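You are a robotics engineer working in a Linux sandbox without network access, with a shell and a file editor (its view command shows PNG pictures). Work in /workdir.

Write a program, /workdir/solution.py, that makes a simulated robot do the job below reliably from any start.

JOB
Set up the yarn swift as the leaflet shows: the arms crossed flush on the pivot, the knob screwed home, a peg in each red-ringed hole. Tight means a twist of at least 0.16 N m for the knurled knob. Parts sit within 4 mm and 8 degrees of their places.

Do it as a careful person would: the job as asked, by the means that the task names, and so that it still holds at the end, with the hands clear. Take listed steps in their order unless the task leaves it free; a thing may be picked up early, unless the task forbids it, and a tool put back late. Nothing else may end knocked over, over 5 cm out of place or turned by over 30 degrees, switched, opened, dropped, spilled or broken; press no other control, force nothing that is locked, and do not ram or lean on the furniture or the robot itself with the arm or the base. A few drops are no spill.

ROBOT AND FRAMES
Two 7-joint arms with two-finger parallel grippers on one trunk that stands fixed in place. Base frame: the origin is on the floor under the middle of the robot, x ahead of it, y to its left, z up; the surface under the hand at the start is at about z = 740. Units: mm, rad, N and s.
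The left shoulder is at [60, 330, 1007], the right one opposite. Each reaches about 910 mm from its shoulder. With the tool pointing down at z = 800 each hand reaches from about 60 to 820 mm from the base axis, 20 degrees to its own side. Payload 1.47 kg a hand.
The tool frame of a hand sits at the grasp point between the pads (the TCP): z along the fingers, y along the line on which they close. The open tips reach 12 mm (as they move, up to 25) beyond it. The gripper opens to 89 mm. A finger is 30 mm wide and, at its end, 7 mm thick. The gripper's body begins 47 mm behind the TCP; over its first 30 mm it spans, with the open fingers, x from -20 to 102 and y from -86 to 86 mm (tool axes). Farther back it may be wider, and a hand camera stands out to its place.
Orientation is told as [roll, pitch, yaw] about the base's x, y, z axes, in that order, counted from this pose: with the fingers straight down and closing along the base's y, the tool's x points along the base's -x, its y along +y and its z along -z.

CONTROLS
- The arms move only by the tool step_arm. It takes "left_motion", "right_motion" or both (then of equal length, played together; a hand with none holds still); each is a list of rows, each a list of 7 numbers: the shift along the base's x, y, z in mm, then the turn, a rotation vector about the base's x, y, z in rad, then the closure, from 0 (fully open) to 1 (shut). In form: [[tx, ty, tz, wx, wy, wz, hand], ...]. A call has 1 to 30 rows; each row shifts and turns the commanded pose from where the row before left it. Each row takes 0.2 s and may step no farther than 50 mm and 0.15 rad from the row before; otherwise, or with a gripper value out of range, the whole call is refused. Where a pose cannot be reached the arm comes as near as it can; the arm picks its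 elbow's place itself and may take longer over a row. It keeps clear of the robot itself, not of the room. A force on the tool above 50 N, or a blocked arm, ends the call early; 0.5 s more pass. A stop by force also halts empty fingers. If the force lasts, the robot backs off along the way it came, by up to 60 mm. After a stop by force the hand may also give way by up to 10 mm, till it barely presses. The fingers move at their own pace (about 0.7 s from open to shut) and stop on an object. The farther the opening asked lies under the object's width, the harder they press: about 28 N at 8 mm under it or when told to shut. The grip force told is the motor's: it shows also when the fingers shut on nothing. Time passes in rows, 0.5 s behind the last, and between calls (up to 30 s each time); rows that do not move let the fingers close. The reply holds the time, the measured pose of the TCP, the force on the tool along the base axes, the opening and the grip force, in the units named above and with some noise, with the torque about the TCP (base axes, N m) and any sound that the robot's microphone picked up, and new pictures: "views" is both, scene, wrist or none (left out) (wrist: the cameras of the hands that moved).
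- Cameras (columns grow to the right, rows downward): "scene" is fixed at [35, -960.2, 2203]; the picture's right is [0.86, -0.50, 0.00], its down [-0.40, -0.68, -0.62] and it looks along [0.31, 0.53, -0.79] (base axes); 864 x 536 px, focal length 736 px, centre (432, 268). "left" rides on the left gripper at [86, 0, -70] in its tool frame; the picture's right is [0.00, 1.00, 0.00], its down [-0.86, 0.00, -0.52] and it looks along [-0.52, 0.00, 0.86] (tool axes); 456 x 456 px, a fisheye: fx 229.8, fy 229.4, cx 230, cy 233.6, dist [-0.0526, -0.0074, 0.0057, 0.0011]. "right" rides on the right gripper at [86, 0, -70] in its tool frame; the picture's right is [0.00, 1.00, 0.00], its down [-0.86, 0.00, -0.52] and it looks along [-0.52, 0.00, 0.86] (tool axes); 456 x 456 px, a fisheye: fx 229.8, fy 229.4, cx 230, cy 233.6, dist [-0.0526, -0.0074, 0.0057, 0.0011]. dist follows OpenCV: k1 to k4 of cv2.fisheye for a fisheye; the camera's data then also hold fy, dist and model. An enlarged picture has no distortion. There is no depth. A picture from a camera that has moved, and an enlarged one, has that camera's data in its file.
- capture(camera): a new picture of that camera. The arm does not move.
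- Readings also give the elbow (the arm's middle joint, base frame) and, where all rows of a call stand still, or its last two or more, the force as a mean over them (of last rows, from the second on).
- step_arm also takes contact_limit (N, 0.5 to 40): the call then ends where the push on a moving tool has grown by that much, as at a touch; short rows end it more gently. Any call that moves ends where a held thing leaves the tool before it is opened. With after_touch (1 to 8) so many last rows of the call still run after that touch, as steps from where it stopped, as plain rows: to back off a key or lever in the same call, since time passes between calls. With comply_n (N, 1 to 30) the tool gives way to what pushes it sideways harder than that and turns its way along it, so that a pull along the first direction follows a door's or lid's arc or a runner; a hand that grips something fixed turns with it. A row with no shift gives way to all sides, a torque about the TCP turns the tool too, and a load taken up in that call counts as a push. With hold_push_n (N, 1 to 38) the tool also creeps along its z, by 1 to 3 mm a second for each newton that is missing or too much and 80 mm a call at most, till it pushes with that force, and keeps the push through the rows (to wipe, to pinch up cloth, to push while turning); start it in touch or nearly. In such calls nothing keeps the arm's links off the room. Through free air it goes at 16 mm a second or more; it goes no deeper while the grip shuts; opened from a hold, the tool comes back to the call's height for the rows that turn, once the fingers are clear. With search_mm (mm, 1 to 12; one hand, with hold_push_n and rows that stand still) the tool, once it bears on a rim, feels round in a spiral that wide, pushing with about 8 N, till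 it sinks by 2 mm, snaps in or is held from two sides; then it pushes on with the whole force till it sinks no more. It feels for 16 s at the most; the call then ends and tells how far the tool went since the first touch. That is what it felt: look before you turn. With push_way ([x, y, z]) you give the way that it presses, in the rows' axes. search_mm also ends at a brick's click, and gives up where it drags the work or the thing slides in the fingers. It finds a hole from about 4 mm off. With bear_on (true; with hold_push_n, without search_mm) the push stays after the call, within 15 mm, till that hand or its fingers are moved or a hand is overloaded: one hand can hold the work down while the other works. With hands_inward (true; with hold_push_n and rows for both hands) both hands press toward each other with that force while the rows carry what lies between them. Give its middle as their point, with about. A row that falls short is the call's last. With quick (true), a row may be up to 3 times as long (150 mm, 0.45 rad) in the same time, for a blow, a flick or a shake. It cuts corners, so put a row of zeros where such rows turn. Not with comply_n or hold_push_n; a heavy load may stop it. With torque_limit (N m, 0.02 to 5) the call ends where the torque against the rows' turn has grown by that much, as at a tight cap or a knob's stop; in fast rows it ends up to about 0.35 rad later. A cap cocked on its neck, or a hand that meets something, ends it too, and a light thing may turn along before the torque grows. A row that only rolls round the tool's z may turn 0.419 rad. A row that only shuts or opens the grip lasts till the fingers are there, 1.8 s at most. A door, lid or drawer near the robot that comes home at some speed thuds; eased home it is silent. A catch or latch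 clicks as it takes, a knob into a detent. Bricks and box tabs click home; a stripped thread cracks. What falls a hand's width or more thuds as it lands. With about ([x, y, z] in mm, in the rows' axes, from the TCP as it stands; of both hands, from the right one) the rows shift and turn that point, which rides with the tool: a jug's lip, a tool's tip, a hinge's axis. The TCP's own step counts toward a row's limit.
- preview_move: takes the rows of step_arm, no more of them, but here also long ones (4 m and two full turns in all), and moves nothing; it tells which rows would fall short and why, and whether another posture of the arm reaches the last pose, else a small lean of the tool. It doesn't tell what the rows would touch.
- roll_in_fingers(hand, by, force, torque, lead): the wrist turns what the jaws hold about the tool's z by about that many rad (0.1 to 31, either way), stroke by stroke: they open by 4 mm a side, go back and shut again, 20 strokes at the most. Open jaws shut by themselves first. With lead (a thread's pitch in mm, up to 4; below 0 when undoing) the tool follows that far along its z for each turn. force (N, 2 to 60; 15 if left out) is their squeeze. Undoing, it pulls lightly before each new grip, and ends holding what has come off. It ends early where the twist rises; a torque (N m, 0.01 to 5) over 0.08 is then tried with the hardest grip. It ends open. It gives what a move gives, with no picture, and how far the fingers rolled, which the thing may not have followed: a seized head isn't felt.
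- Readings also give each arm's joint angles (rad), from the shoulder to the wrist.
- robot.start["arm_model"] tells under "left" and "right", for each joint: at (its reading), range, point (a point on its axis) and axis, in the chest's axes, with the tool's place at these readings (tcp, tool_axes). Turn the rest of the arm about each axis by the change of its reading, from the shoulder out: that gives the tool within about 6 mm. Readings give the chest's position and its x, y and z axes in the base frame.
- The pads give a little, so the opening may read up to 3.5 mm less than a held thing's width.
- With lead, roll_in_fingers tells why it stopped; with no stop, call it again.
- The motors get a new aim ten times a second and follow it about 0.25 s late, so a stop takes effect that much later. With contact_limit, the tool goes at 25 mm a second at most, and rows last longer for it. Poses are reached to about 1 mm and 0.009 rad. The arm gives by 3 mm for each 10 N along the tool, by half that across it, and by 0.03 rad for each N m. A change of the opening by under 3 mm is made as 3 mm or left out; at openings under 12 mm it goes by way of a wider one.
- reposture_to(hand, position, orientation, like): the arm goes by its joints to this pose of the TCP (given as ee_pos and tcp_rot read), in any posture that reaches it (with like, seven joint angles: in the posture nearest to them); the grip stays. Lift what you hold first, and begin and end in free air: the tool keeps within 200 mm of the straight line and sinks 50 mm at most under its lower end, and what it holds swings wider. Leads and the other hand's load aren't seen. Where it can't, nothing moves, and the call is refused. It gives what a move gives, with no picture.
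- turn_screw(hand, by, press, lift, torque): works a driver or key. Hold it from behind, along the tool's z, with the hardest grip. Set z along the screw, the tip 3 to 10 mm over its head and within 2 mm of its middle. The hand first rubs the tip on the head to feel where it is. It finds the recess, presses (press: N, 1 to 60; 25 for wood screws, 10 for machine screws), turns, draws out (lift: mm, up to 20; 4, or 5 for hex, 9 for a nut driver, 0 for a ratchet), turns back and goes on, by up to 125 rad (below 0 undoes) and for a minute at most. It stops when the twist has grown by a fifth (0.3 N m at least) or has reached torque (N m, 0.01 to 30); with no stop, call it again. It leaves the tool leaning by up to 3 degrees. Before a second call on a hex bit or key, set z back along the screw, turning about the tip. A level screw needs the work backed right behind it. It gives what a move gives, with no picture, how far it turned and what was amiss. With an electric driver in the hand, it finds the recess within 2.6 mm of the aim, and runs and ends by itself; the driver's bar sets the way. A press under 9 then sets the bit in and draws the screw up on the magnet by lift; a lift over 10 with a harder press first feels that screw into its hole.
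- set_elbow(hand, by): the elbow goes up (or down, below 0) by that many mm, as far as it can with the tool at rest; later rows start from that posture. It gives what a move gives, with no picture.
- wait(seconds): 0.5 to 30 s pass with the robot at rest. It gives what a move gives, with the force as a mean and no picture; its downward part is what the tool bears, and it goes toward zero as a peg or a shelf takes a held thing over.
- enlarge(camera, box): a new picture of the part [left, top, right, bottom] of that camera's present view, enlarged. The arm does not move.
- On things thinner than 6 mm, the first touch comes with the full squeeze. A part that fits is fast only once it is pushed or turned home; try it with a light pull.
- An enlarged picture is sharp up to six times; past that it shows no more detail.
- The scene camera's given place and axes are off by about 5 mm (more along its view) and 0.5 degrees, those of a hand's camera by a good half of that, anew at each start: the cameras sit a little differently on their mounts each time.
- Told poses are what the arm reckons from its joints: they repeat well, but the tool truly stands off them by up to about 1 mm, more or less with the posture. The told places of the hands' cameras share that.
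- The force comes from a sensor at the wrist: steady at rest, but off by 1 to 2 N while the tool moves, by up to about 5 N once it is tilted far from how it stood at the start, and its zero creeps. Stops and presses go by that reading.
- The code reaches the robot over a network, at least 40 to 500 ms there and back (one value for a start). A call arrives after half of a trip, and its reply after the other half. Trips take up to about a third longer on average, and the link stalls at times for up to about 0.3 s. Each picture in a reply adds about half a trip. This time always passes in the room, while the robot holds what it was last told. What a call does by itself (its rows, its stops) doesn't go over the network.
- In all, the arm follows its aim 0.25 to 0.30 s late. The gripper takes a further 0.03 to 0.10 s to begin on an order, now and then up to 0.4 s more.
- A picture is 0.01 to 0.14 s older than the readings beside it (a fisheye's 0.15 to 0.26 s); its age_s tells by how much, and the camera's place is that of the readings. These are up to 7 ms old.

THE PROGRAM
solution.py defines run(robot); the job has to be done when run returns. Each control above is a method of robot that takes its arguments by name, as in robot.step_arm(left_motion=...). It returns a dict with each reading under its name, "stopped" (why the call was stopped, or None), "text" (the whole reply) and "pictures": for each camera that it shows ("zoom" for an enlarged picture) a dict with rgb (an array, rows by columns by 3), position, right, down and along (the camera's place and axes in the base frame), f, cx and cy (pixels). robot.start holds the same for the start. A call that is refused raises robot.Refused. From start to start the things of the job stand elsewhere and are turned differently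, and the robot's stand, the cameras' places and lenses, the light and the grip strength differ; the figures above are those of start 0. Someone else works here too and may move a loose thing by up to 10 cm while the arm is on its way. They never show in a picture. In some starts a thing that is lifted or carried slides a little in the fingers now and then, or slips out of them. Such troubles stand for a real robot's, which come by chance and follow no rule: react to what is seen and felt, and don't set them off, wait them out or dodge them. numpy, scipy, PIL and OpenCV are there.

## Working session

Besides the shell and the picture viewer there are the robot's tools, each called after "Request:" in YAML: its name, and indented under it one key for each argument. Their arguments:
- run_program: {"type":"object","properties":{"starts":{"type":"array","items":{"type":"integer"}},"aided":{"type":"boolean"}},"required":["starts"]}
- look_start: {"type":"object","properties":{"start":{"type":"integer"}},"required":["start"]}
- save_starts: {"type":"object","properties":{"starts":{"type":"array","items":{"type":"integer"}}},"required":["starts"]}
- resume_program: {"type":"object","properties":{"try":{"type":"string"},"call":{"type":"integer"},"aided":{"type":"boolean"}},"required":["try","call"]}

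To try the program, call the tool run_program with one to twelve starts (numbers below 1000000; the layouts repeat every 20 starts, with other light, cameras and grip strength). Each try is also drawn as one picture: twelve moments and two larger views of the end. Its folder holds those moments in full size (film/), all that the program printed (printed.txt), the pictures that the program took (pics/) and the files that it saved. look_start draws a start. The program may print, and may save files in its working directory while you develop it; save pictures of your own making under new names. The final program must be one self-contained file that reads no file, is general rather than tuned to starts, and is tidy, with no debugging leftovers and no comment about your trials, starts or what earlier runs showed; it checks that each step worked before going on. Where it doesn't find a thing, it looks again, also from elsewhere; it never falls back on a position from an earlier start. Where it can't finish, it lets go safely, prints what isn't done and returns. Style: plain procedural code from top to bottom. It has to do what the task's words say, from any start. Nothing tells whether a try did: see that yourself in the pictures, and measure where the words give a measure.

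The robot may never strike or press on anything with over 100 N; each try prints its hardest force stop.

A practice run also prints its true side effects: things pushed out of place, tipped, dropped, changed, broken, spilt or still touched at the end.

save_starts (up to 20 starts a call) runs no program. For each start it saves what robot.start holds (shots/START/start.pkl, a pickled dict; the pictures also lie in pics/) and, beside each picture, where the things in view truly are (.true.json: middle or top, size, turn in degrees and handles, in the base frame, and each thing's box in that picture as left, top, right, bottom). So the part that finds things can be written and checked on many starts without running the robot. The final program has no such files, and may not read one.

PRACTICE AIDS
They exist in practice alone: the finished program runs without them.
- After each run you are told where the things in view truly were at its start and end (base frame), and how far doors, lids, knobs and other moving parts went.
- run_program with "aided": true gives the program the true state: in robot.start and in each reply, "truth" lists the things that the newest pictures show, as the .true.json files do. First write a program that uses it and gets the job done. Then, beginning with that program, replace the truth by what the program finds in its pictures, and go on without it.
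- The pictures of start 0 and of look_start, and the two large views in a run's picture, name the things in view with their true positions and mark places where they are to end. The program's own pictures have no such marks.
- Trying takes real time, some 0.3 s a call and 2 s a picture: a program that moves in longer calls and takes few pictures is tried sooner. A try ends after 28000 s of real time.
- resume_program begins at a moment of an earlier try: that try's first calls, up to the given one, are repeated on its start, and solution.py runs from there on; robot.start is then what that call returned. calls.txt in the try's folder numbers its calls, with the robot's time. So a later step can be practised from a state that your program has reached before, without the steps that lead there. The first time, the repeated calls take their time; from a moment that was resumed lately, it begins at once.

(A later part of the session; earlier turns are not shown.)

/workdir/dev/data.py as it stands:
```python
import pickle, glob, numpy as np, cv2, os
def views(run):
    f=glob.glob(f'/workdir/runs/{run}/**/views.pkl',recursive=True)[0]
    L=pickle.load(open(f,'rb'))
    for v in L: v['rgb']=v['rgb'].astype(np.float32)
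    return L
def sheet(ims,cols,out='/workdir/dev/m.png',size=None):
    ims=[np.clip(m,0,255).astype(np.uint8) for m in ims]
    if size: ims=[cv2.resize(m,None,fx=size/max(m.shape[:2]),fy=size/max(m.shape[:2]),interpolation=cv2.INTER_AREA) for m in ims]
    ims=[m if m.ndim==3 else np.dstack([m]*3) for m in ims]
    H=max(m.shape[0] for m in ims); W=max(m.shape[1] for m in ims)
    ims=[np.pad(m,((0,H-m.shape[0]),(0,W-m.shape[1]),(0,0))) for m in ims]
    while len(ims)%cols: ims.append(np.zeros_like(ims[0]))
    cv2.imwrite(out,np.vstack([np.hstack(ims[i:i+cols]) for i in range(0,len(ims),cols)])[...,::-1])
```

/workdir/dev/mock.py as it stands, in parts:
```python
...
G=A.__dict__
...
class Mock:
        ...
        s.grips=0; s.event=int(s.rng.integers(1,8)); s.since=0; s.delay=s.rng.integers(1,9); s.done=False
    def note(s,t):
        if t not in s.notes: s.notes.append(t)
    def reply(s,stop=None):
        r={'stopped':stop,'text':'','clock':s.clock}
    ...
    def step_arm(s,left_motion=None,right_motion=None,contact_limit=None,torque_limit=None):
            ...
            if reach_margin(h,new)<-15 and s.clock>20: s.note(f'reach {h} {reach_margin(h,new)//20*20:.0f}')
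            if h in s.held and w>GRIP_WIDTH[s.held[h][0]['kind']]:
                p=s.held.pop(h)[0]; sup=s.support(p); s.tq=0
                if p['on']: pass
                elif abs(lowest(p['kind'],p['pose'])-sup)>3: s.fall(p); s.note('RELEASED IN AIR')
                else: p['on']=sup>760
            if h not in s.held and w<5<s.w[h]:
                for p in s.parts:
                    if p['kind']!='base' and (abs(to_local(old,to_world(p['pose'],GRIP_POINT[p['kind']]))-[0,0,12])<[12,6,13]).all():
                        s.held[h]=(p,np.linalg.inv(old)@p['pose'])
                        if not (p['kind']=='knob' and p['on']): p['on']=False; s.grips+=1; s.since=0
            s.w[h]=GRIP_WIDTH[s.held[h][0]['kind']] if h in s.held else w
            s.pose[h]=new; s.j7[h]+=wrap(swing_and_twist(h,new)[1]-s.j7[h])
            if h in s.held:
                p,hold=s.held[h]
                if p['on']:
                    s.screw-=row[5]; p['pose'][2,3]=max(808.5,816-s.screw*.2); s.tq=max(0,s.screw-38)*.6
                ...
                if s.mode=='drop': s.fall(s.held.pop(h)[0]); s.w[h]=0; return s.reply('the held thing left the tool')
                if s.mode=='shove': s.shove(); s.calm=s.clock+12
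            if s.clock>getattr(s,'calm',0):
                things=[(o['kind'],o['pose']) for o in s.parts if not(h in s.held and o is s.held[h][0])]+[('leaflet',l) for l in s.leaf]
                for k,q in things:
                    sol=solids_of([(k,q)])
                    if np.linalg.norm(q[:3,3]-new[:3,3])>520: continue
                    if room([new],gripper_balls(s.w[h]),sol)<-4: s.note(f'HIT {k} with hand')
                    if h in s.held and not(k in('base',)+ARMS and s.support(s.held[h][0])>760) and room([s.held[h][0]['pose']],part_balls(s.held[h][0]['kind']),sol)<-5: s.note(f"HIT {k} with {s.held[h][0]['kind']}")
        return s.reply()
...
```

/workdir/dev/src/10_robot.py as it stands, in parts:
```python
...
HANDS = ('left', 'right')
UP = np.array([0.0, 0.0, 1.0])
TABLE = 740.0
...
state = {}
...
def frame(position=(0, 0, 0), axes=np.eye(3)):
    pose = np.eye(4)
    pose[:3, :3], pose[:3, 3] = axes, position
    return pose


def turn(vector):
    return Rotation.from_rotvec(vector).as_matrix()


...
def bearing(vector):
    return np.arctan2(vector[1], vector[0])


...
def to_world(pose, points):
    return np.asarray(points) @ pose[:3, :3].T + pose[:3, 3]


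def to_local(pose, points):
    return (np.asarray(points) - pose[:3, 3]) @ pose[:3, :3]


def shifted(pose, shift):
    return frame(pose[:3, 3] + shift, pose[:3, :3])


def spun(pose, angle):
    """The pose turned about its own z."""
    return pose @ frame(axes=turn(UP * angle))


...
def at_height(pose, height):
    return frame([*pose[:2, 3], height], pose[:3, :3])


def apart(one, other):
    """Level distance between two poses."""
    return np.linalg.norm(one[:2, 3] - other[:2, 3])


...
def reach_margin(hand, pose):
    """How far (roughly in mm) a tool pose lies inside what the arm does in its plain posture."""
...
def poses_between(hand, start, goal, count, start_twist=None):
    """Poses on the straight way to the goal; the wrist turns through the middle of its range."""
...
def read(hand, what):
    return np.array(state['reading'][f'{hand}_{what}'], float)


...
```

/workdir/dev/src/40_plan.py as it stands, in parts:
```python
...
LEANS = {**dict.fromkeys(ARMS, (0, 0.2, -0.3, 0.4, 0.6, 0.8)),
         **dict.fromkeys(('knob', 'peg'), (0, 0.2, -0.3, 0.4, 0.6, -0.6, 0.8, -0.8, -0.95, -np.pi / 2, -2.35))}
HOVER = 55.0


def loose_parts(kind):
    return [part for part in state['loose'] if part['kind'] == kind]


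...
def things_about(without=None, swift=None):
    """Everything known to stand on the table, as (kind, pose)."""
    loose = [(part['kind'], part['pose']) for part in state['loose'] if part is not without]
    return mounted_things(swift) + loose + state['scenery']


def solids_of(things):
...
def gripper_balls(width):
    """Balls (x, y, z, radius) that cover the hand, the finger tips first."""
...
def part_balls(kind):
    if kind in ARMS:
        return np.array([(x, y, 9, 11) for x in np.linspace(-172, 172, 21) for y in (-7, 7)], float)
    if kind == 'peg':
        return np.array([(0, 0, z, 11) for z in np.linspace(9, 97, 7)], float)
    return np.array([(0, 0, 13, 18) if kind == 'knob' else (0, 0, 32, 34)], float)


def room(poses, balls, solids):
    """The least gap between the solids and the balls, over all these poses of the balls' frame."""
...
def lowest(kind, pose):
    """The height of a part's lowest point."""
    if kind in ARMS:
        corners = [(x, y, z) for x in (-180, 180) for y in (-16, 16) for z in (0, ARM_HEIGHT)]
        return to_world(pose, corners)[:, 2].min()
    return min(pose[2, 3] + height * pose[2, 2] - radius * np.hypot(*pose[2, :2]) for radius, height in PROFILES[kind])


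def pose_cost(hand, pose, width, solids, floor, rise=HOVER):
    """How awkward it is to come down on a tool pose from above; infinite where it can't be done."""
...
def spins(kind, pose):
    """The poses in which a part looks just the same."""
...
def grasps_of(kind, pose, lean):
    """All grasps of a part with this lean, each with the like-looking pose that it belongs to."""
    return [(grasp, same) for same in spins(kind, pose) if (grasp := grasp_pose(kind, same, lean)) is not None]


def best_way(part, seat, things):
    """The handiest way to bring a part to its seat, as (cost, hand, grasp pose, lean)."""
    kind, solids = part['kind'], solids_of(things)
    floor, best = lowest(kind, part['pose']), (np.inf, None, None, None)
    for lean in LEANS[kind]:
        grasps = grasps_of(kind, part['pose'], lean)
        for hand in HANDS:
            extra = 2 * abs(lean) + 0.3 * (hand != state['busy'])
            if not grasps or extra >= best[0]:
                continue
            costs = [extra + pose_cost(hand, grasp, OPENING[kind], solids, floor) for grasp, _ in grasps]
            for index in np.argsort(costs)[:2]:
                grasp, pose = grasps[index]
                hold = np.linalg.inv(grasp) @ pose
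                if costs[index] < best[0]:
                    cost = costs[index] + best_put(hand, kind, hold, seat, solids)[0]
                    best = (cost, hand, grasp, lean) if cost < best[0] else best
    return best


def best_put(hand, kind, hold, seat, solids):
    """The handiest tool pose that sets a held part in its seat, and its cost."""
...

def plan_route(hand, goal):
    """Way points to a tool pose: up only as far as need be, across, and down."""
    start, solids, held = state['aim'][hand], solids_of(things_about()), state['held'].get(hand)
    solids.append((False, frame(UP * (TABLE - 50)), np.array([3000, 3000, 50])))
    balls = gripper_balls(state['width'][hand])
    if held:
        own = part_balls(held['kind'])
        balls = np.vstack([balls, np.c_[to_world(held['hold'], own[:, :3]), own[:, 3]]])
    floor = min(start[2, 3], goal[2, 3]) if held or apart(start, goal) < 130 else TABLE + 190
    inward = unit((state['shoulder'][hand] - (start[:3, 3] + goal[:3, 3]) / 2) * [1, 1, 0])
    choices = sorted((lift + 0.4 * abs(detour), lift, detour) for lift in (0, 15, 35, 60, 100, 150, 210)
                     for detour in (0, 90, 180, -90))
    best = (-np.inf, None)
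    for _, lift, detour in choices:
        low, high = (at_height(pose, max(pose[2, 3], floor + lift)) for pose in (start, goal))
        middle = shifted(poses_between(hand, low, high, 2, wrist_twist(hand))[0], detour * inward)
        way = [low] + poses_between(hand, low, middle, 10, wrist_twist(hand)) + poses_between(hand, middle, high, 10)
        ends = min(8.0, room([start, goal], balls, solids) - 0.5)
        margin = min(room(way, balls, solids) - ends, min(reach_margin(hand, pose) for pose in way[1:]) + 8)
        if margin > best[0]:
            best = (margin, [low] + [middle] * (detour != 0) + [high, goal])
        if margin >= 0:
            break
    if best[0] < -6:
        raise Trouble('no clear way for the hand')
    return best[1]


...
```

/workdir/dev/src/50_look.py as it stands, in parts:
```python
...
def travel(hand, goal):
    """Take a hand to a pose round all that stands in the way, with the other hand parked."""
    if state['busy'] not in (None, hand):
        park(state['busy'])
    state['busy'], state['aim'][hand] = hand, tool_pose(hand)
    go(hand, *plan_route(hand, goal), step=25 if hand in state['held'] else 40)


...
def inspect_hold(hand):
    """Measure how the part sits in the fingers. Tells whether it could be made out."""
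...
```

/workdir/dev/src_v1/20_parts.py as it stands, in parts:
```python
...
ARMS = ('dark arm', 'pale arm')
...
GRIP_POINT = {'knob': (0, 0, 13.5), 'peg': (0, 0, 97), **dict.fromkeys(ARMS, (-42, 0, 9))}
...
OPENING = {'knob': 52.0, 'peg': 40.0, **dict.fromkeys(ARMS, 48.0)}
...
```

```bash
cd /workdir && cat dev/src/60_job.py; cat dev/spy.py
```

```text
# ---------------------------------------------------------------- handling parts

# For each part: the heights above its seat at which it is lined up before a narrow place,
# and where it is held (ahead, aside, up) while the camera looks past it at the seat.
GATES = {'dark arm': (34.5,), 'pale arm': (25.5, 11.5), 'knob': (8.5,), 'peg': (16.5,)}
LOOKOUT = {'knob': (-22, 0, 42), 'peg': (-10, 0, 34), **dict.fromkeys(ARMS, (0, 65, 46))}


def grip(hand, kind):
    if abs(set_fingers(hand, 0) - GRIP_WIDTH[kind] + 1) > 3:
        raise Trouble(f'the fingers did not close on the {kind}')


def come_down(hand, goal, height):
    """Bring the open fingers down to a pose, the last stretch lined up and gently."""
    go(hand, shifted(goal, UP * height), step=15)
    steer(hand, shifted(goal, UP * height), within=0.6)
    if not sink(hand, goal, 4, 5) and tool_pose(hand)[2, 3] > goal[2, 3] + 2.5:
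        raise Trouble('the fingers met something on their way down')


def let_go(hand):
    """Open the fingers and draw them off upward."""
    held = state['held'].pop(hand, None)
    set_fingers(hand, OPENING[held['kind']] if held else max(state['width'][hand], OPENING['knob']))
    if state['aim'][hand][2, 3] < TABLE + 200:
        go(hand, shifted(state['aim'][hand], UP * HOVER), step=12)


def pick_up(part, hand, grasp, lean):
    """Measure a part from above and take it. Gives False instead if it lies otherwise than was planned for."""
    kind = part['kind']
    if hand not in state['calibrated'] and not part['fallen']:
        calibrate(hand, kind, part['pose'])
    state['width'][hand] = OPENING[kind]
    travel(hand, shifted(grasp, UP * HOVER))
    tilt = 0.015 if kind == 'peg' else 0.004
    pose, _ = inspect(hand, kind, part['pose'], [4, 4, 2, tilt, tilt, 0.03 * (kind in ARMS)],
                      also=fallen_poses(kind, part['pose']) if part['fallen'] else ())
    if pose is None:
        state['false leads'].append(part['lead'])
        raise Trouble(f'the {kind} is not where it was seen')
    part['pose'] = pose
    near = [(np.linalg.norm(other - grasp, axis=0) @ [50, 50, 50, 1], other, same) for other, same in grasps_of(kind, pose, lean)]
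    change, grasp, pose = min(near, key=lambda option: option[0], default=(np.inf, None, None))
    if change > 18:
        return False
    come_down(hand, grasp, 28)
    state['handled'].add(kind)
    grip(hand, kind)
    state['loose'] = [other for other in state['loose'] if other is not part]
    state['held'][hand] = {'kind': kind, 'hold': np.linalg.inv(tool_pose(hand)) @ pose, 'from': pose}
    go(hand, shifted(state['aim'][hand], UP * (45 if kind in ARMS else 25)), step=8)
    return True


def lower_in(hand, put):
    """Lower the held part through its narrow places. Tells whether it came to bear at the height of its seat."""
    held = state['held'][hand]
    height = tool_pose(hand)[2, 3] - put[2, 3]
    gates = GATES[held['kind']]
    gates = gates[max(0, sum(gate > height for gate in gates) - 1):]
    go(hand, at_height(state['aim'][hand], put[2, 3] + max(height, gates[0])), shifted(put, UP * gates[0]), step=10)
    for gate, below in zip(gates, gates[1:] + (-9,)):
        steer(hand, shifted(put, UP * gate), held['hold'][:3, 3])
        if not sink(hand, shifted(state['aim'][hand], UP * (below - gate)), 1.5, 4):
            return -6 < tool_pose(hand)[2, 3] - put[2, 3] < 2.5
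    return False


def put_down(hand, places):
    """Set the held part down on the first of these places that takes it, and let it go."""
    held, solids = state['held'][hand], solids_of(things_about())
    puts = (best_put(hand, held['kind'], held['hold'], place, solids) for place in places)
    for put in itertools.islice((put for cost, put in puts if np.isfinite(cost)), 4):
        travel(hand, shifted(put, UP * 40))
        if lower_in(hand, put) or lower_in(hand, put):
            return let_go(hand)
        go(hand, shifted(put, UP * 40), step=12)
    raise Trouble(f'there is no place to put the {held["kind"]} down')


def relay(kind, seat):
    """Move a part to a place on the table from where it can be brought to its seat."""
    for part in loose_parts(kind):
        things = things_about(part)
        for place in itertools.islice(resting_places(kind, part['pose']), 400):
            moved = dict(part, pose=place, fallen=True)
            if best_way(moved, state['swift'] @ seat, things)[0] < 6 and (way := best_way(part, place, things))[0] < np.inf:
                if pick_up(part, *way[1:]):
                    put_down(way[1], [place])
                    state['loose'].append(moved)
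                return
    raise Trouble(f'no hand can bring the {kind} to its place')


def spin_cross(angle):
    """Straddle an arm with open fingers and lead the cross round its pivot."""
    middle, width, options = state['swift'][:3, 3], 56.0, []
    solids, fixed = solids_of(things_about()), solids_of(things_about()[len(state['mounted']):])
    for arm, x, lean, hand in itertools.product(filter(is_mounted, ARMS), (-165, -100, -62, 62, 100, 165), (0, 0.4, -0.4), HANDS):
        sweep = angle + np.sign(angle) * (width - ARM_WIDTH) / 2 / abs(x)
        for pose in spins(arm, state['swift'] @ SEATS[arm]):
            grasp = grasp_pose(arm, pose @ frame([x - GRIP_POINT[arm][0], 0, 0]), lean)
            costs = [pose_cost(hand, circled(grasp, middle, share * sweep), width, fixed if share else solids, pose[2, 3])
                     for share in (0, 0.5, 1)]
            options.append((sum(costs) + 3 * abs(lean) + 60 / abs(x), hand, grasp, sweep))
    cost, hand, grasp, sweep = min(options, key=lambda option: option[0])
    if not np.isfinite(cost):
        raise Trouble('the cross is out of reach')
    state['width'][hand] = width
    travel(hand, shifted(grasp, UP * HOVER))
    come_down(hand, grasp, 28)
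    circle_hand(hand, middle, sweep, 0.03, contact_limit=6)
    let_go(hand)
    state['swift'] = spun(state['swift'], angle)
    find_swift_again(hand)


def fetch(kind, seat):
    """Pick up a loose part of this kind in a way that suits its seat, making room first if need be. Gives the hand."""
    for _ in range(12):
        if not loose_parts(kind):
            raise Trouble(f'no loose {kind} was found')
        (cost, hand, grasp, lean), part = plan_step(kind, seat, state['swift'])
        if np.isfinite(cost):
            if pick_up(part, hand, grasp, lean):
                return hand
        elif (angle := helpful_spin(kind, seat)) is not None:
            spin_cross(np.clip(angle, -0.7, 0.7))
        else:
            relay(kind, seat)
    raise Trouble(f'the {kind} could not be picked up')


def lined_up(kind, hold, seat, tool):
    """The tool pose near this one that has the held part right in its seat."""
    part = tool @ hold
    if kind in ARMS:
        return max(spins(kind, seat), key=lambda pose: pose[:3, 0] @ part[:3, 0]) @ np.linalg.inv(hold)
    return frame(seat[:3, 3], turn(swing_between(part[:3, 2], UP)) @ part[:3, :3]) @ np.linalg.inv(hold)


def measure_swift(hand, kind, seat):
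    """The swift's pose from a close-up of what bears this seat, or None."""
    if kind == 'peg':
        bed = min(ARMS, key=lambda arm: abs(to_local(SEATS[arm], seat[:3, 3])[1]))
        spot = to_local(SEATS[bed], seat[:3, 3]) + UP * PEG_TIP
    else:
        bed, spot = 'dark arm' if kind == 'pale arm' else 'base', None
    bed_seat = SEATS.get(bed, np.eye(4))
    spread = [4, 4, 1, 0.004, 0.004, 0] if bed == 'base' else [4, 4, 2, 0.012, 0.012, 0.04]
    found, _ = inspect(hand, bed, state['swift'] @ bed_seat, spread, spot)
    return None if found is None else found @ np.linalg.inv(bed_seat)


def sight_seat(hand, seat):
    """Hold the part beside its seat and measure both. Gives the tool pose that seats it."""
    held = state['held'][hand]
    kind = held['kind']
    for attempt in range(6):
        solids = solids_of(things_about())
        cost, put = best_put(hand, kind, held['hold'], state['swift'] @ seat, solids)
        if not np.isfinite(cost) or kind in ARMS and cross_room(state['swift'], [kind]) < -4:
            raise Trouble(f'the place of the {kind} is blocked or out of reach')
        stands = [shifted(put, turn(UP * bearing(put[:3, 0])) @ np.multiply(LOOKOUT[kind], (1, side, 1))) for side in (-1, 1)]
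        stands.sort(key=lambda stand: 100 * pose_cost(hand, stand, OPENING[kind], solids, TABLE, 0)
                    + apart(stand, state['aim'][hand]) / 5)
        travel(hand, stands[0])
        if not inspect_hold(hand):
            if attempt > 1:
                break
            continue
        swift = measure_swift(hand, kind, seat)
        if swift is None:
            find_swift_again(hand)
            if kind == 'dark arm':
                state['swift'] = roomiest_cross()
            continue
        shift = apart(swift @ seat, state['swift'] @ seat)
        state['swift'] = frame([*swift[:2, 3], TABLE], turn(UP * bearing(swift[:3, 0])))
        seated = lined_up(kind, held['hold'], swift @ seat, tool_pose(hand))
        if shift < 10 and np.linalg.norm(seated[:3, 2] - put[:3, 2]) < 0.1:
            return seated
    raise Trouble(f'the {kind} and its place could not be made out')


def set_in(hand, seat):
    """Set the held part in its seat, tapping round the measured place if it doesn't go in at once."""
    kind = state['held'][hand]['kind']
    for attempt in range(4):
        put = sight_seat(hand, seat)
        go(hand, at_height(put, state['aim'][hand][2, 3]), step=15)
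        taps = [0.4 * attempt * heading(attempt + 2 * np.pi * tap / 6) for tap in range(6 * (attempt > 1))]
        for offset in [np.zeros(3)] * 2 + taps:
            if lower_in(hand, shifted(put, offset)):
                return
        go(hand, at_height(state['aim'][hand], put[2, 3] + LOOKOUT[kind][2]), step=8)
    raise Trouble(f'the {kind} would not go in')


def sits_right(hand, kind, seat, within=3.5):
    """Whether a close-up, from where the hand is or else from another side, shows the part in its seat."""
    pose, tilt = state['swift'] @ seat, 0.03 if kind == 'peg' else 0.012
    for twist in (None, 0.7, -0.7):
        if twist and (stand := vantage(hand, to_world(pose, UP * GRIP_POINT[kind][2]), 190, twist)) is not None:
            travel(hand, stand)
        found, _ = inspect(hand, kind, pose, [3, 3, 3, tilt, tilt, 0.03 * (kind in ARMS)])
        if found is not None:
            return abs(found[2, 3] - pose[2, 3]) < within and apart(found, pose) < 9 and found[2, 2] > np.cos(0.1)
    return False


# ---------------------------------------------------------------- the knob

TIGHT, CLEAR_OF_KNOB, KNOB_HOME = 0.22, 44.0, frame(UP * THREAD_FOOT)


def circle_hand(hand, middle, angle, pace, **options):
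    """Circle the hand round an upright axis, `pace` rad a row. Tells why it stopped, or None."""
    start, count = state['aim'][hand], int(np.ceil(abs(angle) / pace))
    return play(hand, [circled(start, middle, angle * (row + 1) / count) for row in range(count)], **options)


def roll_hand(hand, middle, angle, **options):
    """Turn the hand round the knob: an upright hand only needs to roll. Tells why it stopped, or None."""
    start, count = state['aim'][hand], int(np.ceil(abs(angle) / 0.3))
    if start[2, 2] > -0.999:
        return circle_hand(hand, middle, angle, 0.13, **options)
    return play(hand, [spun(start, -angle * (row + 1) / count) for row in range(count)], **options)


def free_turn(hand, pose, middle, way, solids):
    """How far the hand can circle round the knob from this pose, one way."""
    angle = 0.0
    while angle < 2.2:
        if pose_cost(hand, circled(pose, middle, way * (angle + 0.15)), OPENING['knob'], solids, middle[2], 0) == np.inf:
            break
        angle += 0.15
    return angle


def knob_stroke(middle):
    """The hand and grasp with the longest stroke round the knob, and how far it can turn back and ahead."""
    solids = solids_of([thing for thing in things_about() if thing[0] not in ('knob', 'base')])
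    options = []
    for hand, lean in itertools.product(HANDS, (0, 0.2, 0.4, 0.6)):
        grasp = grasp_pose('knob', spun(frame(middle), bearing(middle - state['shoulder'][hand])), lean)
        if np.isfinite(pose_cost(hand, grasp, OPENING['knob'], solids, middle[2])):
            back, ahead = (free_turn(hand, grasp, middle, way, solids) for way in (1, -1))
            merit = back + ahead - 3 * lean + 0.2 * (hand == state['busy']) + (hand in state['calibrated'])
            if back + ahead > 0.5:
                options.append((merit, hand, grasp, back, ahead))
    if not options:
        raise Trouble('the knob is out of reach')
    return max(options, key=lambda option: option[0])[1:]


def knob_twist(hand, middle):
    """The torque with which the knob resists a clockwise turn."""
    lever = (tool_pose(hand)[:3, 3] - middle) / 1000
    return read(hand, 'torque')[2] + np.cross(lever, read(hand, 'wrist_force'))[2]


def tighten(hand, middle, span):
    """Turn the knob on in small steps and let it go. Tells whether its twist reached the mark."""
    play(hand, [state['aim'][hand]] * 2)
    zero, twists = knob_twist(hand, middle), [0.0]
    grip(hand, 'knob')
    while twists[-1] < TIGHT and 0.06 * len(twists) < min(span, 0.9):
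        play(hand, [circled(state['aim'][hand], middle, -0.06)] * 2)
        twists.append(knob_twist(hand, middle) - zero)
    set_fingers(hand, CLEAR_OF_KNOB)
    return twists[-1] >= TIGHT or min(twists[-3:]) > 0.185


def screw_home():
    """Turn the knob down stroke by stroke until it bears on the arms, then tighten it."""
    seat = (state['swift'] @ KNOB_HOME)[:3, 3] + UP * 2
    hand, grasp, back, ahead = knob_stroke(seat)
    state['width'][hand] = OPENING['knob']
    travel(hand, shifted(grasp, UP * HOVER))
    found, _ = inspect(hand, 'knob', frame(seat + UP * 2), [3, 3, 4, 0.004, 0.004, 0])
    if found is None:
        raise Trouble('the knob was not seen on its stud')
    middle = np.array([*found[:2, 3], seat[2]])
    start, span = circled(shifted(grasp, middle - seat), middle, back), back + ahead
    go(hand, shifted(start, UP * HOVER))
    come_down(hand, start, 35)
    start, bears = state['aim'][hand], False
    for _ in range(int(9 * 2 * np.pi / span) + 4):
        if not bears:
            grip(hand, 'knob')
            bears = roll_hand(hand, middle, -span, torque_limit=0.08) is not None
            set_fingers(hand, CLEAR_OF_KNOB)
        elif tighten(hand, middle, span):
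            break
        else:
            bears = False
        turned = wrap(bearing(start[:3, 0]) - bearing(state['aim'][hand][:3, 0]) - span / 2) + span / 2
        roll_hand(hand, middle, turned)
        steer(hand, start, within=0.8)
    else:
        raise Trouble('the knob would not get tight')
    let_go(hand)
    if not sits_right(hand, 'knob', KNOB_HOME, within=2.5):
        raise Trouble('the knob is not down on the arms')


# ---------------------------------------------------------------- the job

ATTEMPTS = 6


def free_hand(hand):
    """Put down what the hand holds, best where it came from, and draw the hand off."""
    state['aim'][hand] = tool_pose(hand)
    if hand not in state['held']:
        return let_go(hand)
    kind, origin = state['held'][hand]['kind'], state['held'][hand]['from']
    if state['aim'][hand][2, 3] < TABLE + 200:
        go(hand, shifted(state['aim'][hand], UP * 25), step=8)
    inspect_hold(hand)
    others = solids_of([thing for thing in things_about() if thing[0] != 'holder'])
    home = [origin] * bool(origin[2, 2] > 0.995 and origin[2, 3] < TABLE + 10 and room([origin], part_balls(kind), others) > 8)
    put_down(hand, itertools.chain(home, resting_places(kind, origin)))


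def recover():
    """After trouble: empty the hand, and look where everything is now."""
    views = []
    if hand := state['busy']:
        place = tool_pose(hand)[:3, 3]
        free_hand(hand)
        level_elbow(hand)
        views = look_around(place, hand)
    survey(views)


def persist(step, *arguments):
    """Do a step; after trouble, look afresh and try it again."""
    for attempt in range(ATTEMPTS):
        try:
            if attempt:
                recover()
            return step(*arguments)
        except (Trouble, state['robot'].Refused) as trouble:
            print(f'Trouble: {trouble}.')
    raise Trouble(f'still in trouble after {ATTEMPTS} attempts')


def get_ready():
    """Park the hands, find everything, and learn on the base how the cameras sit."""
    for hand in HANDS:
        aside = park_pose(hand)
        go(hand, at_height(state['aim'][hand], aside[2, 3]),
           circled(aside, aside[:3, 3], np.clip(wrist_twist(hand), -2, 2)), aside)
        level_elbow(hand)
    state['busy'] = None
    survey([])
    places = np.array([pose[:2, 3] for kind, pose in things_about() if kind != 'leaflet'])
    state['field'] = places.min(0), places.max(0)
    for hand in HANDS[::-1] * 2:
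        if hand not in state['calibrated'] and vantage(hand, state['swift'][:3, 3] + UP * HUB_TOP, 165, 1.0) is not None:
            pose = calibrate(hand, 'base', state['swift'])
            if pose is None:
                find_swift_again(hand)
            else:
                state['swift'] = frame([*pose[:2, 3], TABLE])


def mount(kind, seat):
    """Fetch a part, set it in its seat, let it go and see that it sits right."""
    if kind == 'dark arm':
        state['swift'] = roomiest_cross()
    hand = fetch(kind, seat)
    set_in(hand, seat)
    let_go(hand)
    if not sits_right(hand, kind, seat):
        raise Trouble(f'the {kind} does not sit right')
    state['mounted'].append((kind, seat))


def empty_seats(seats):
    """The pegs' seats that are still to be filled, those farthest from the loose pegs first."""
    empty = [seat for seat in seats if not any(seat is taken for _, taken in state['mounted'])]
    return sorted(empty, key=lambda seat: -sum(apart(state['swift'] @ seat, part['pose']) for part in loose_parts('peg')))


def check_pegs(seats):
    """Look whether all the pegs still stand; strike off those that don't."""
    hand = state['busy']
    views = find_swift_again(hand)
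    for seat in seats:
        score, _ = find(views, 'peg', (state['swift'] @ seat)[:2, 3], 9, floor=seat[2, 3])[0]
        if score < ENOUGH['peg'] and not sits_right(hand, 'peg', seat):
            state['mounted'] = [entry for entry in state['mounted'] if entry[1] is not seat]


def clear_hands():
    """Leave nothing in the hands and park them."""
    for _ in range(3):
        try:
            if hand := state['busy']:
                free_hand(hand)
                park(hand)
            return
        except (Trouble, state['robot'].Refused) as trouble:
            print(f'Trouble: {trouble}.')
            if hand in state['held']:
                move(hand, at_height(state['aim'][hand], TABLE), step=4, contact_limit=3)
                state['held'].pop(hand)


def run(robot):
    connect(robot)
    try:
        persist(get_ready)
        for kind in ARMS + ('knob',):
            persist(mount, kind, SEATS[kind])
        persist(screw_home)
        state['tight'] = True
        seats = persist(ring_seats)
        for _ in range(3):
            for seat in empty_seats(seats):
                persist(mount, 'peg', seat)
            persist(check_pegs, seats)
            if not empty_seats(seats):
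                break
    except Trouble as trouble:
        print(f'Giving up: {trouble}.')
    clear_hands()
    kinds = [kind for kind, _ in state['mounted']]
    undone = [f'{COUNT[kind] - kinds.count(kind)} {kind} not in place' for kind in COUNT if kinds.count(kind) < COUNT[kind]]
    undone += ['the knob not tightened'] * (not state['tight'])
    print('Not done: ' + ', '.join(undone) + '.' if undone else 'The yarn swift is set up.')


# ---- development only
import pickle, traceback
_LOG = {'fits': [], 'finds': [], 'lines': []}
def _say(*a, show=False):
    line = f"{state['reading'].get('clock', 0):.0f}s " + ' '.join(str(np.round(x, 2).tolist()) if isinstance(x, (np.ndarray, float, np.floating)) else str(x) for x in a)
    _LOG['lines'].append(line)
    if show: print(line)
def _slim(v):
    v = {k: x for k, x in v.items() if k != 'colours'}; v['rgb'] = v['rgb'].astype(np.uint8); v['held'] = v['held'] and dict(v['held']); return v
def _wrap(name, after):
    f = globals()[name]
    def g(*a, **k):
        try:
            r = f(*a, **k)
        except Trouble as t:
            if not getattr(t, 'said', 0): _say('TROUBLE in', name, t, state['busy'] and tool_pose(state['busy'])[:3, 3]); t.said = 1
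            raise
        after(r, *a, **k); return r
    globals()[name] = g
def _fit(r, view, kind, guess, spread, pivot=(0, 0, 0), others=()):
    _LOG['fits'].append(dict(view=_slim(view), kind=kind, guess=guess, spread=spread, pivot=pivot, others=others, pose=r[0], share=r[1], rings=dict(state['rings']), truth=_TR[-1]))
    _say(' fit', len(_LOG['fits']) - 1, kind, 'held' if view['held'] and view['held']['kind'] == kind else '', r[1], 'd', to_local(guess, to_world(r[0], pivot)) - pivot, np.degrees(turn_vector(guess[:3, :3].T @ r[0][:3, :3])), 'at', r[0][:3, 3])
_wrap('fit', _fit)
_wrap('capture', lambda r, h: _LOG['finds'].append(dict(_slim(r), truth=_TR[-1], clock=state['reading'].get('clock'))))
_wrap('find', lambda r, v, k, *a, **kw: _say(' find', k, int(r[0][1][2, 3] - TABLE), 'views to', len(_LOG['finds']), [(round(s, 2), int(p[0, 3]), int(p[1, 3])) for s, p in r[:2]]))
_wrap('calibrate', lambda r, h, k, p: _say('calibrate', h, k, r is not None, state['camera error'][h][:3, 3]))
_wrap('roomiest_cross', lambda r: _say('cross', np.degrees(bearing(r[:3, 0]))))
_wrap('spin_cross', lambda r, a: _say('spun', a, 'now', np.degrees(bearing(state['swift'][:3, 0])), show=True))
_wrap('relay', lambda r, k, s: _say('relayed', k, show=True))
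_wrap('survey', lambda r, v: _say('survey', len(v), state['swift'][:2, 3], [(p['kind'], p['fallen'], *np.round(p['pose'][:3, 3]).astype(int).tolist()) for p in state['loose']]))
_wrap('knob_twist', lambda r, h, m: _say(' twist', r))
_wrap('pick_up', lambda r, p, h, g, l: _say('pick', r, p['kind'], h, 'lean', l, 'w', read(h, 'width'), 'F', read(h, 'gripper_force'), 'twist', wrist_twist(h)))
_wrap('steer', lambda r, h, g, point=(0, 0, 0), **k: _say(' steer', to_world(tool_pose(h), point) - to_world(g, point)))
_wrap('lower_in', lambda r, h, put: _say(' lower', r, 'at', tool_pose(h)[:3, 3] - put[:3, 3], 'F', read(h, 'wrist_force')))
_wrap('play', lambda r, h, p, **k: r and _say(' stop', h, r[:70], tool_pose(h)[:3, 3]))
_wrap('sits_right', lambda r, h, k, s, **kw: _say('sits', k, r))
for _n in ('go', 'travel', 'sight_seat', 'set_in', 'mount', 'screw_home', 'recover', 'ring_seats', 'get_ready'): _wrap(_n, lambda r, *a, **k: None)
_TR = [None]
_run = run
def run(robot):
    for n in ('capture', 'enlarge'):
        def w(f=getattr(robot, n), **k):
            r = f(**k); _TR.append(r.get('truth')); return r
        setattr(robot, n, w)
    try:
        _run(robot)
    except Exception:
        _say(traceback.format_exc()[-300:], show=True); _say(traceback.format_exc()[-1500:])
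    pickle.dump(_LOG, open('log.pkl', 'wb')); open('log.txt', 'w').write('\n'.join(_LOG['lines']) + '\n')
```

```bash
cd /workdir/dev && python - <<'E'
s=open('mock.py').read()
s=s.replace("if p['kind']!='base' and (abs(to_local(old,to_world(p['pose'],GRIP_POINT[p['kind']]))-[0,0,12])<[12,6,13]).all():",
"if p['kind']!='base' and any((abs(to_local(old,to_world(q,GRIP_POINT[p['kind']]))-[0,0,12])<[12,6,13]).all() for q in (p['pose'],spun(p['pose'],np.pi))):")
open('mock.py','w').write(s)
E
cat all.py | head -30; export OMP_NUM_THREADS=1; (time python mock.py none 0 10) > /tmp/a.txt 2>&1 & (python mock.py none 10 20) > /tmp/b.txt 2>&1; wait; cat /tmp/a.txt /tmp/b.txt
```

```text
import glob
from data import *
for _f in sorted(glob.glob('/workdir/dev/src/*.py')): exec(compile(open(_f).read(),_f,'exec'))
RUNS=[os.path.basename(r) for r in sorted(glob.glob('/workdir/runs/01[01]_*'))]
np.set_printoptions(precision=2,suppress=True,linewidth=170)
def overlay(v,kind,pose,others=(),k=2,im=None):
    if im is None: im=cv2.resize(np.clip(v['rgb'],0,255).astype(np.uint8),None,fx=k,fy=k,interpolation=cv2.INTER_CUBIC)
    p,t=visible_edges(v,kind,pose,others)
    for q in project(v,to_world(pose,p)): cv2.circle(im,tuple(int(round(((c+.5)*k-.5)*16)) for c in q),20,(0,255,0),-1,cv2.LINE_AA,4)
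    return im
def true_pose(v,name,near=None):
    l=[t for t in v['truth'] if t['name']==name]
    if not l: return None
    t=l[0] if near is None else min(l,key=lambda t:np.linalg.norm(np.array(t['centre'][:2])-near[:2]))
    return frame([*t['centre'][:2],t['foot_top_z'][0]],turn(UP*np.radians(t['yaw'])))
KIND={'swift base':'base','dark swift arm':'dark arm','pale swift arm':'pale arm','knurled knob':'knob','yarn peg':'peg'}
state['rings']={'dark arm':[-122,122],'pale arm':[-122,122]}
..2 OK 394s/5s ['HIT dark arm with pale arm']
.......
real	0m49.061s
user	0m48.671s
sys	0m0.157s
......16 OK 389s/4s ['HIT peg with pale arm']
..19 OK 358s/5s ['HIT peg with pale arm']
```

```bash
cd /workdir/dev && python - <<'E'
s=open('mock.py').read()
s=s.replace("""    def note(s,t):
""","""    def note(s,t):
        if t[:3] in('HIT','RAM','REF','REL','rea'): t+=' in '+'/'.join([f.name for f in traceback.extract_stack() if 'src/' in f.filename and f.name not in('run','persist','play','move','go')][-3:])
""")
s=s.replace("""<-5: s.note(f"HIT {k} with {s.held[h][0]['kind']}")""","""<-5: s.note(f"HIT {k} with {s.held[h][0]['kind']}"); '-d' in sys.argv and print(k,room([s.held[h][0]['pose']],part_balls(s.held[h][0]['kind']),sol),s.held[h][0]['pose'][:3,3].round(),np.degrees(bearing(s.held[h][0]['pose'][:3,0])).round(),q[:3,3].round(),file=sys.stderr)""")
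open('mock.py','w').write(s)
E
export OMP_NUM_THREADS=1; for i in 2 16 19; do python mock.py none $i $((i+1)) -d; done
```

```text
2 OK 394s/5s ['HIT dark arm with pale arm in mount/fetch/pick_up', 'HIT dark arm with pale arm in set_in/sight_seat/travel']
16 OK 389s/4s ['HIT peg with pale arm in set_in/sight_seat/travel', 'HIT peg with pale arm in mount/set_in']
19 OK 358s/5s ['HIT peg with pale arm in set_in/sight_seat/travel']dark arm -7.500000000000002 [497. 163. 778.] 11.0 [461.  -2. 790.]
dark arm -11.0 [497. 163. 785.] 11.0 [461.  -2. 790.]
dark arm -11.0 [497. 163. 785.] 11.0 [461.  -2. 790.]
dark arm -11.0 [486. 145. 794.] 14.0 [461.  -2. 790.]
dark arm -8.000000000000002 [475. 127. 802.] 17.0 [461.  -2. 790.]
peg -11.0 [ 542. -135.  836.] 105.0 [ 578. -303.  747.]
peg -11.0 [ 542. -135.  836.] 105.0 [ 578. -303.  747.]
peg -7.036504899085882 [ 555. -131.  836.] 105.0 [ 578. -303.  747.]
peg -9.885881359710174 [ 650. -190.  836.] 98.0 [ 653. -363.  747.]
peg -9.885881359710174 [ 650. -190.  836.] 98.0 [ 653. -363.  747.]
```

```bash
cd /workdir/dev && python - <<'E'
s=open('src/40_plan.py').read()
s=s.replace("""    floor, best = lowest(kind, part['pose']), (np.inf, None, None, None)
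    for lean in LEANS[kind]:
""","""    floor, best = lowest(kind, part['pose']), (np.inf, None, None, None)
    overhead = solids_of([(other, pose) for other, pose in things if other in ARMS and lowest(other, pose) > floor + 15])
    if room([shifted(part['pose'], UP * lift) for lift in (20, 40, 60)], part_balls(kind), overhead) < 8:
        return best
    for lean in LEANS[kind]:
""")
s=s.replace("""def plan_route(hand, goal):
    \"\"\"Way points to a tool pose: up only as far as need be, across, and down.\"\"\"
    start, solids, held = state['aim'][hand], solids_of(things_about()), state['held'].get(hand)
    solids.append((False, frame(UP * (TABLE - 50)), np.array([3000, 3000, 50])))
    balls = gripper_balls(state['width'][hand])
    if held:
        own = part_balls(held['kind'])
        balls = np.vstack([balls, np.c_[to_world(held['hold'], own[:, :3]), own[:, 3]]])
    floor = min(start[2, 3], goal[2, 3]) if held or apart(start, goal) < 130 else TABLE + 190
""","""def hand_balls(hand):
    \"\"\"Balls that cover the hand and what it holds.\"\"\"
    balls, held = gripper_balls(state['width'][hand]), state['held'].get(hand)
    if not held:
        return balls
    own = part_balls(held['kind'])
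    return np.vstack([balls, np.c_[to_world(held['hold'], own[:, :3]), own[:, 3]]])


def lookout(hand, put, solids):
    \"\"\"A tool pose beside and above the one that seats the held part, from which the camera sees past it.\"\"\"
    options, offset = [], LOOKOUT[state['held'][hand]['kind']]
    for side, rise in itertools.product((-1, 1), (1, 1.65)):
        stand = shifted(put, turn(UP * bearing(put[:3, 0])) @ np.multiply(offset, (1, side, rise)))
        gap = room([stand] + poses_between(hand, stand, at_height(put, stand[2, 3]), 4), hand_balls(hand), solids)
        cost = 10 * max(0, 8 - gap) + 2 * max(0, 10 - reach_margin(hand, stand)) + 20 * rise
        options.append((cost + apart(stand, state['aim'][hand]) / 30, stand))
    return min(options, key=lambda option: option[0])[1]


def plan_route(hand, goal):
    \"\"\"Way points to a tool pose: up only as far as need be, across, and down.\"\"\"
    start, balls, solids = state['aim'][hand], hand_balls(hand), solids_of(things_about())
    solids.append((False, frame(UP * (TABLE - 50)), np.array([3000, 3000, 50])))
    floor = min(start[2, 3], goal[2, 3]) if hand in state['held'] or apart(start, goal) < 130 else TABLE + 190
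""")
s=s.replace("""HOVER = 55.0
""","""HOVER = 55.0

# Where each part is held (ahead, aside, up) while the camera looks past it at its seat.
LOOKOUT = {'knob': (-22, 0, 42), 'peg': (-10, 0, 34), **dict.fromkeys(ARMS, (0, 65, 46))}
""")
open('src/40_plan.py','w').write(s)
s=open('src/60_job.py').read()
s=s.replace("""# For each part: the heights above its seat at which it is lined up before a narrow place,
# and where it is held (ahead, aside, up) while the camera looks past it at the seat.
""","""# For each part: the heights above its seat at which it is lined up before a narrow place.
""")
s=s.replace("""LOOKOUT = {'knob': (-22, 0, 42), 'peg': (-10, 0, 34), **dict.fromkeys(ARMS, (0, 65, 46))}
""","")
a=s.index("        stands = [shifted(put, turn(UP * bearing"); b=s.index("        if not inspect_hold(hand):\n            if attempt > 1")
s=s[:a]+"        travel(hand, lookout(hand, put, solids))\n"+s[b:]
open('src/60_job.py','w').write(s)
E
export OMP_NUM_THREADS=1; (python mock.py none 0 10; python mock.py shove 0 20) > /tmp/a.txt 2>&1 & (python mock.py none 10 20; python mock.py drop 0 20) > /tmp/b.txt 2>&1; wait; cat /tmp/a.txt; echo; cat /tmp/b.txt
```

```text
...........................17 FAIL 295s/27s [] Trouble: no hand can bring the knob to its place. Giving up: still in trouble after 6 attempts. Not done: 4 peg not in place, 1 knob not in place, the knob not tightened.
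..
.......17 FAIL 295s/25s [] Trouble: no hand can bring the knob to its place. Giving up: still in trouble after 6 attempts. Not done: 4 peg not in place, 1 knob not in place, the knob not tightened.
..0 FAIL 552s/35s ['fell peg [ 584. -228.] up 0'] Trouble: the peg slipped out of the fingers. Trouble: no hand can bring the peg to its place. Giving up: still in trouble after 6 attempts. Not done: 1 peg not in place.
1 FAIL 575s/28s ['fell peg [ 429. -171.] up 0'] Trouble: the peg slipped out of the fingers. Trouble: no hand can bring the peg to its place. Giving up: still in trouble after 6 attempts. Not done: 1 peg not in place.
..4 FAIL 554s/32s ['fell peg [ 489. -284.] up 0'] Trouble: the peg slipped out of the fingers. Trouble: no hand can bring the peg to its place. Giving up: still in trouble after 6 attempts. Not done: 1 peg not in place.
.6 FAIL 571s/23s ['fell peg [481. -69.] up 0'] Trouble: the peg slipped out of the fingers. Trouble: no hand can bring the peg to its place. Giving up: still in trouble after 6 attempts. Not done: 1 peg not in place.
7 FAIL 535s/23s ['fell peg [ 649. -225.] up 0'] Trouble: the peg slipped out of the fingers. Trouble: no hand can bring the peg to its place. Giving up: still in trouble after 6 attempts. Not done: 1 peg not in place.
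8 OK 473s/5s ['fell peg [ 524. -230.] up 0', 'spin', 'HIT dark arm with hand in spin_cross/let_go/set_fingers'] Trouble: the peg slipped out of the fingers.
9 OK 476s/5s ['fell knob [ 353. -119.] up 0', 'spin', 'HIT pale arm with hand in spin_cross/let_go/set_fingers'] Trouble: the knob slipped out of the fingers.
10 FAIL 571s/21s ['fell peg [684.  -2.] up 0'] Trouble: the peg slipped out of the fingers. Trouble: no hand can bring the peg to its place. Giving up: still in trouble after 6 attempts. Not done: 1 peg not in place.
.12 FAIL 532s/37s ['fell peg [680. 202.] up 0'] Trouble: the peg slipped out of the fingers. Trouble: no hand can bring the peg to its place. Giving up: still in trouble after 6 attempts. Not done: 1 peg not in place.
13 OK 460s/6s ['fell peg [ 433. -120.] up 0', 'spin', 'HIT pale arm with hand in spin_cross/let_go/set_fingers'] Trouble: the peg slipped out of the fingers.
.15 FAIL 524s/19s ['fell peg [ 520. -138.] up 0'] Trouble: the peg slipped out of the fingers. Trouble: no hand can bring the peg to its place. Giving up: still in trouble after 6 attempts. Not done: 1 peg not in place.
16 FAIL 568s/36s ['fell peg [ 630. -222.] up 0'] Trouble: the peg slipped out of the fingers. Trouble: no hand can bring the peg to its place. Giving up: still in trouble after 6 attempts. Not done: 1 peg not in place.
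17 FAIL 295s/25s [] Trouble: no hand can bring the knob to its place. Giving up: still in trouble after 6 attempts. Not done: 4 peg not in place, 1 knob not in place, the knob not tightened.
18 FAIL 533s/42s ['fell peg [ 662. -298.] up 0'] Trouble: the peg slipped out of the fingers. Trouble: no hand can bring the peg to its place. Giving up: still in trouble after 6 attempts. Not done: 1 peg not in place.
19 FAIL 537s/48s ['fell peg [ 542. -292.] up 0'] Trouble: the peg slipped out of the fingers. Trouble: no hand can bring the peg to its place. Giving up: still in trouble after 6 attempts. Not done: 1 peg not in place.
```

```bash
cd /workdir/dev && cat > t.py <<'E'
import mock as K,sys
from mock import *
class Stop(BaseException): pass
def rel(kind,seat):
    print('swift',state['swift'][:2,3],np.degrees(bearing(state['swift'][:3,0])).round(),'seat',(state['swift']@seat)[:3,3],len(state['mounted']))
    for part in loose_parts(kind):
        if not part['fallen'] and kind=='peg': continue
        print('part',part['pose'][:3,3],part['pose'][:3,2]); sol=solids_of(things_about(part))
        for lean in LEANS[kind]:
            gs=grasps_of(kind,part['pose'],lean)
            for h in HANDS:
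                if not gs: continue
                cs=[pose_cost(h,g,OPENING[kind],sol,lowest(kind,part['pose'])) for g,_ in gs]; i=np.argmin(cs); g,p=gs[i]
                hold=np.linalg.inv(g)@p
                puts=[q@np.linalg.inv(hold) for q in spins(kind,state['swift']@seat)]
                print(f' lean {lean:.2f} {h} grasp {cs[i]:.2f} reach {max(reach_margin(h,g) for g,_ in gs):.0f} room {max(room([g],gripper_balls(OPENING[kind]),sol) for g,_ in gs):.0f} put {best_put(h,kind,hold,state["swift"]@seat,sol)[0]:.2f} reach {max(reach_margin(h,q) for q in puts):.0f} room {max(room([q],gripper_balls(OPENING[kind]),sol) for q in puts):.0f}')
    raise Stop
G['relay']=rel
K.M=Mock(int(sys.argv[2]),sys.argv[1])
try: G['run'](K.M)
except Stop: pass
E
python t.py drop 0; python t.py drop 6;  python t.py none 17 | head -8
```

```text
Trouble: the peg slipped out of the fingers.
swift [ 557. -120.] 38.0 seat [ 460.21 -194.27  795.  ] 7
part [ 490.76 -252.71  747.4 ] [0.97 0.26 0.04]
 lean 0.60 left grasp inf reach -184 room -22 put 0.57 reach 109 room 70
 lean 0.60 right grasp inf reach -60 room -22 put 0.37 reach 139 room 70
 lean -0.60 left grasp inf reach -184 room -30 put 0.67 reach 109 room 70
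 lean -0.60 right grasp inf reach -99 room -30 put 0.26 reach 180 room 70
 lean 0.80 left grasp inf reach -155 room -20 put 0.56 reach 124 room 69
 lean 0.80 right grasp inf reach -13 room -20 put 0.36 reach 151 room 69
 lean -0.80 left grasp inf reach -155 room -20 put 0.65 reach 124 room 69
 lean -0.80 right grasp inf reach -98 room -20 put 0.26 reach 194 room 69
 lean -0.95 left grasp inf reach -133 room -25 put 0.63 reach 131 room 68
 lean -0.95 right grasp inf reach -98 room -25 put 0.27 reach 201 room 68
 lean -1.57 left grasp inf reach -47 room -4 put inf reach 128 room 44
 lean -1.57 right grasp inf reach -95 room -4 put inf reach 222 room 44
 lean -2.35 left grasp inf reach 12 room -4 put inf reach 98 room -12
 lean -2.35 right grasp inf reach -88 room -4 put inf reach 178 room -12
Trouble: the peg slipped out of the fingers.
swift [596.  72.] 135.0 seat [509.73 -14.27 795.  ] 7
part [577.61 -72.43 747.4 ] [-1.    0.02  0.04]
 lean 0.60 left grasp inf reach 104 room -4 put 0.58 reach 136 room 70
 lean 0.60 right grasp inf reach 74 room -4 put 0.35 reach 145 room 70
 lean -0.60 left grasp inf reach 110 room -4 put 0.64 reach 136 room 70
 lean -0.60 right grasp inf reach 108 room -4 put 0.33 reach 145 room 70
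 lean 0.80 left grasp inf reach 62 room -9 put 0.55 reach 137 room 69
 lean 0.80 right grasp inf reach 59 room -9 put 0.36 reach 158 room 69
 lean -0.80 left grasp inf reach 62 room -9 put 0.63 reach 137 room 69
 lean -0.80 right grasp inf reach 77 room -9 put 0.32 reach 158 room 69
 lean -0.95 left grasp inf reach 33 room -12 put 0.62 reach 156 room 68
 lean -0.95 right grasp inf reach 33 room -12 put 0.32 reach 161 room 68
 lean -1.57 left grasp inf reach 86 room -20 put inf reach 177 room 44
 lean -1.57 right grasp inf reach 49 room -20 put inf reach 202 room 44
 lean -2.35 left grasp inf reach -34 room -26 put inf reach 141 room -12
 lean -2.35 right grasp inf reach 33 room -26 put inf reach 153 room -12
swift [ 461. -203.] 127.0 seat [ 461. -203.  816.] 3
part [ 592.03 -153.17  740.  ] [0. 0. 1.]
 lean 0.00 left grasp inf reach -4 room -1 put 0.63 reach 42 room 13
 lean 0.00 right grasp inf reach 67 room -1 put 0.49 reach 58 room 13
 lean 0.20 left grasp inf reach 45 room 8 put 0.42 reach 87 room 13
 lean 0.20 right grasp 1.33 reach 97 room 8 put 0.62 reach 87 room 13
 lean -0.30 left grasp inf reach 49 room 12 put 0.65 reach 78 room 13
 lean -0.30 right grasp 1.21 reach 114 room 12 put 0.37 reach 137 room 13
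```

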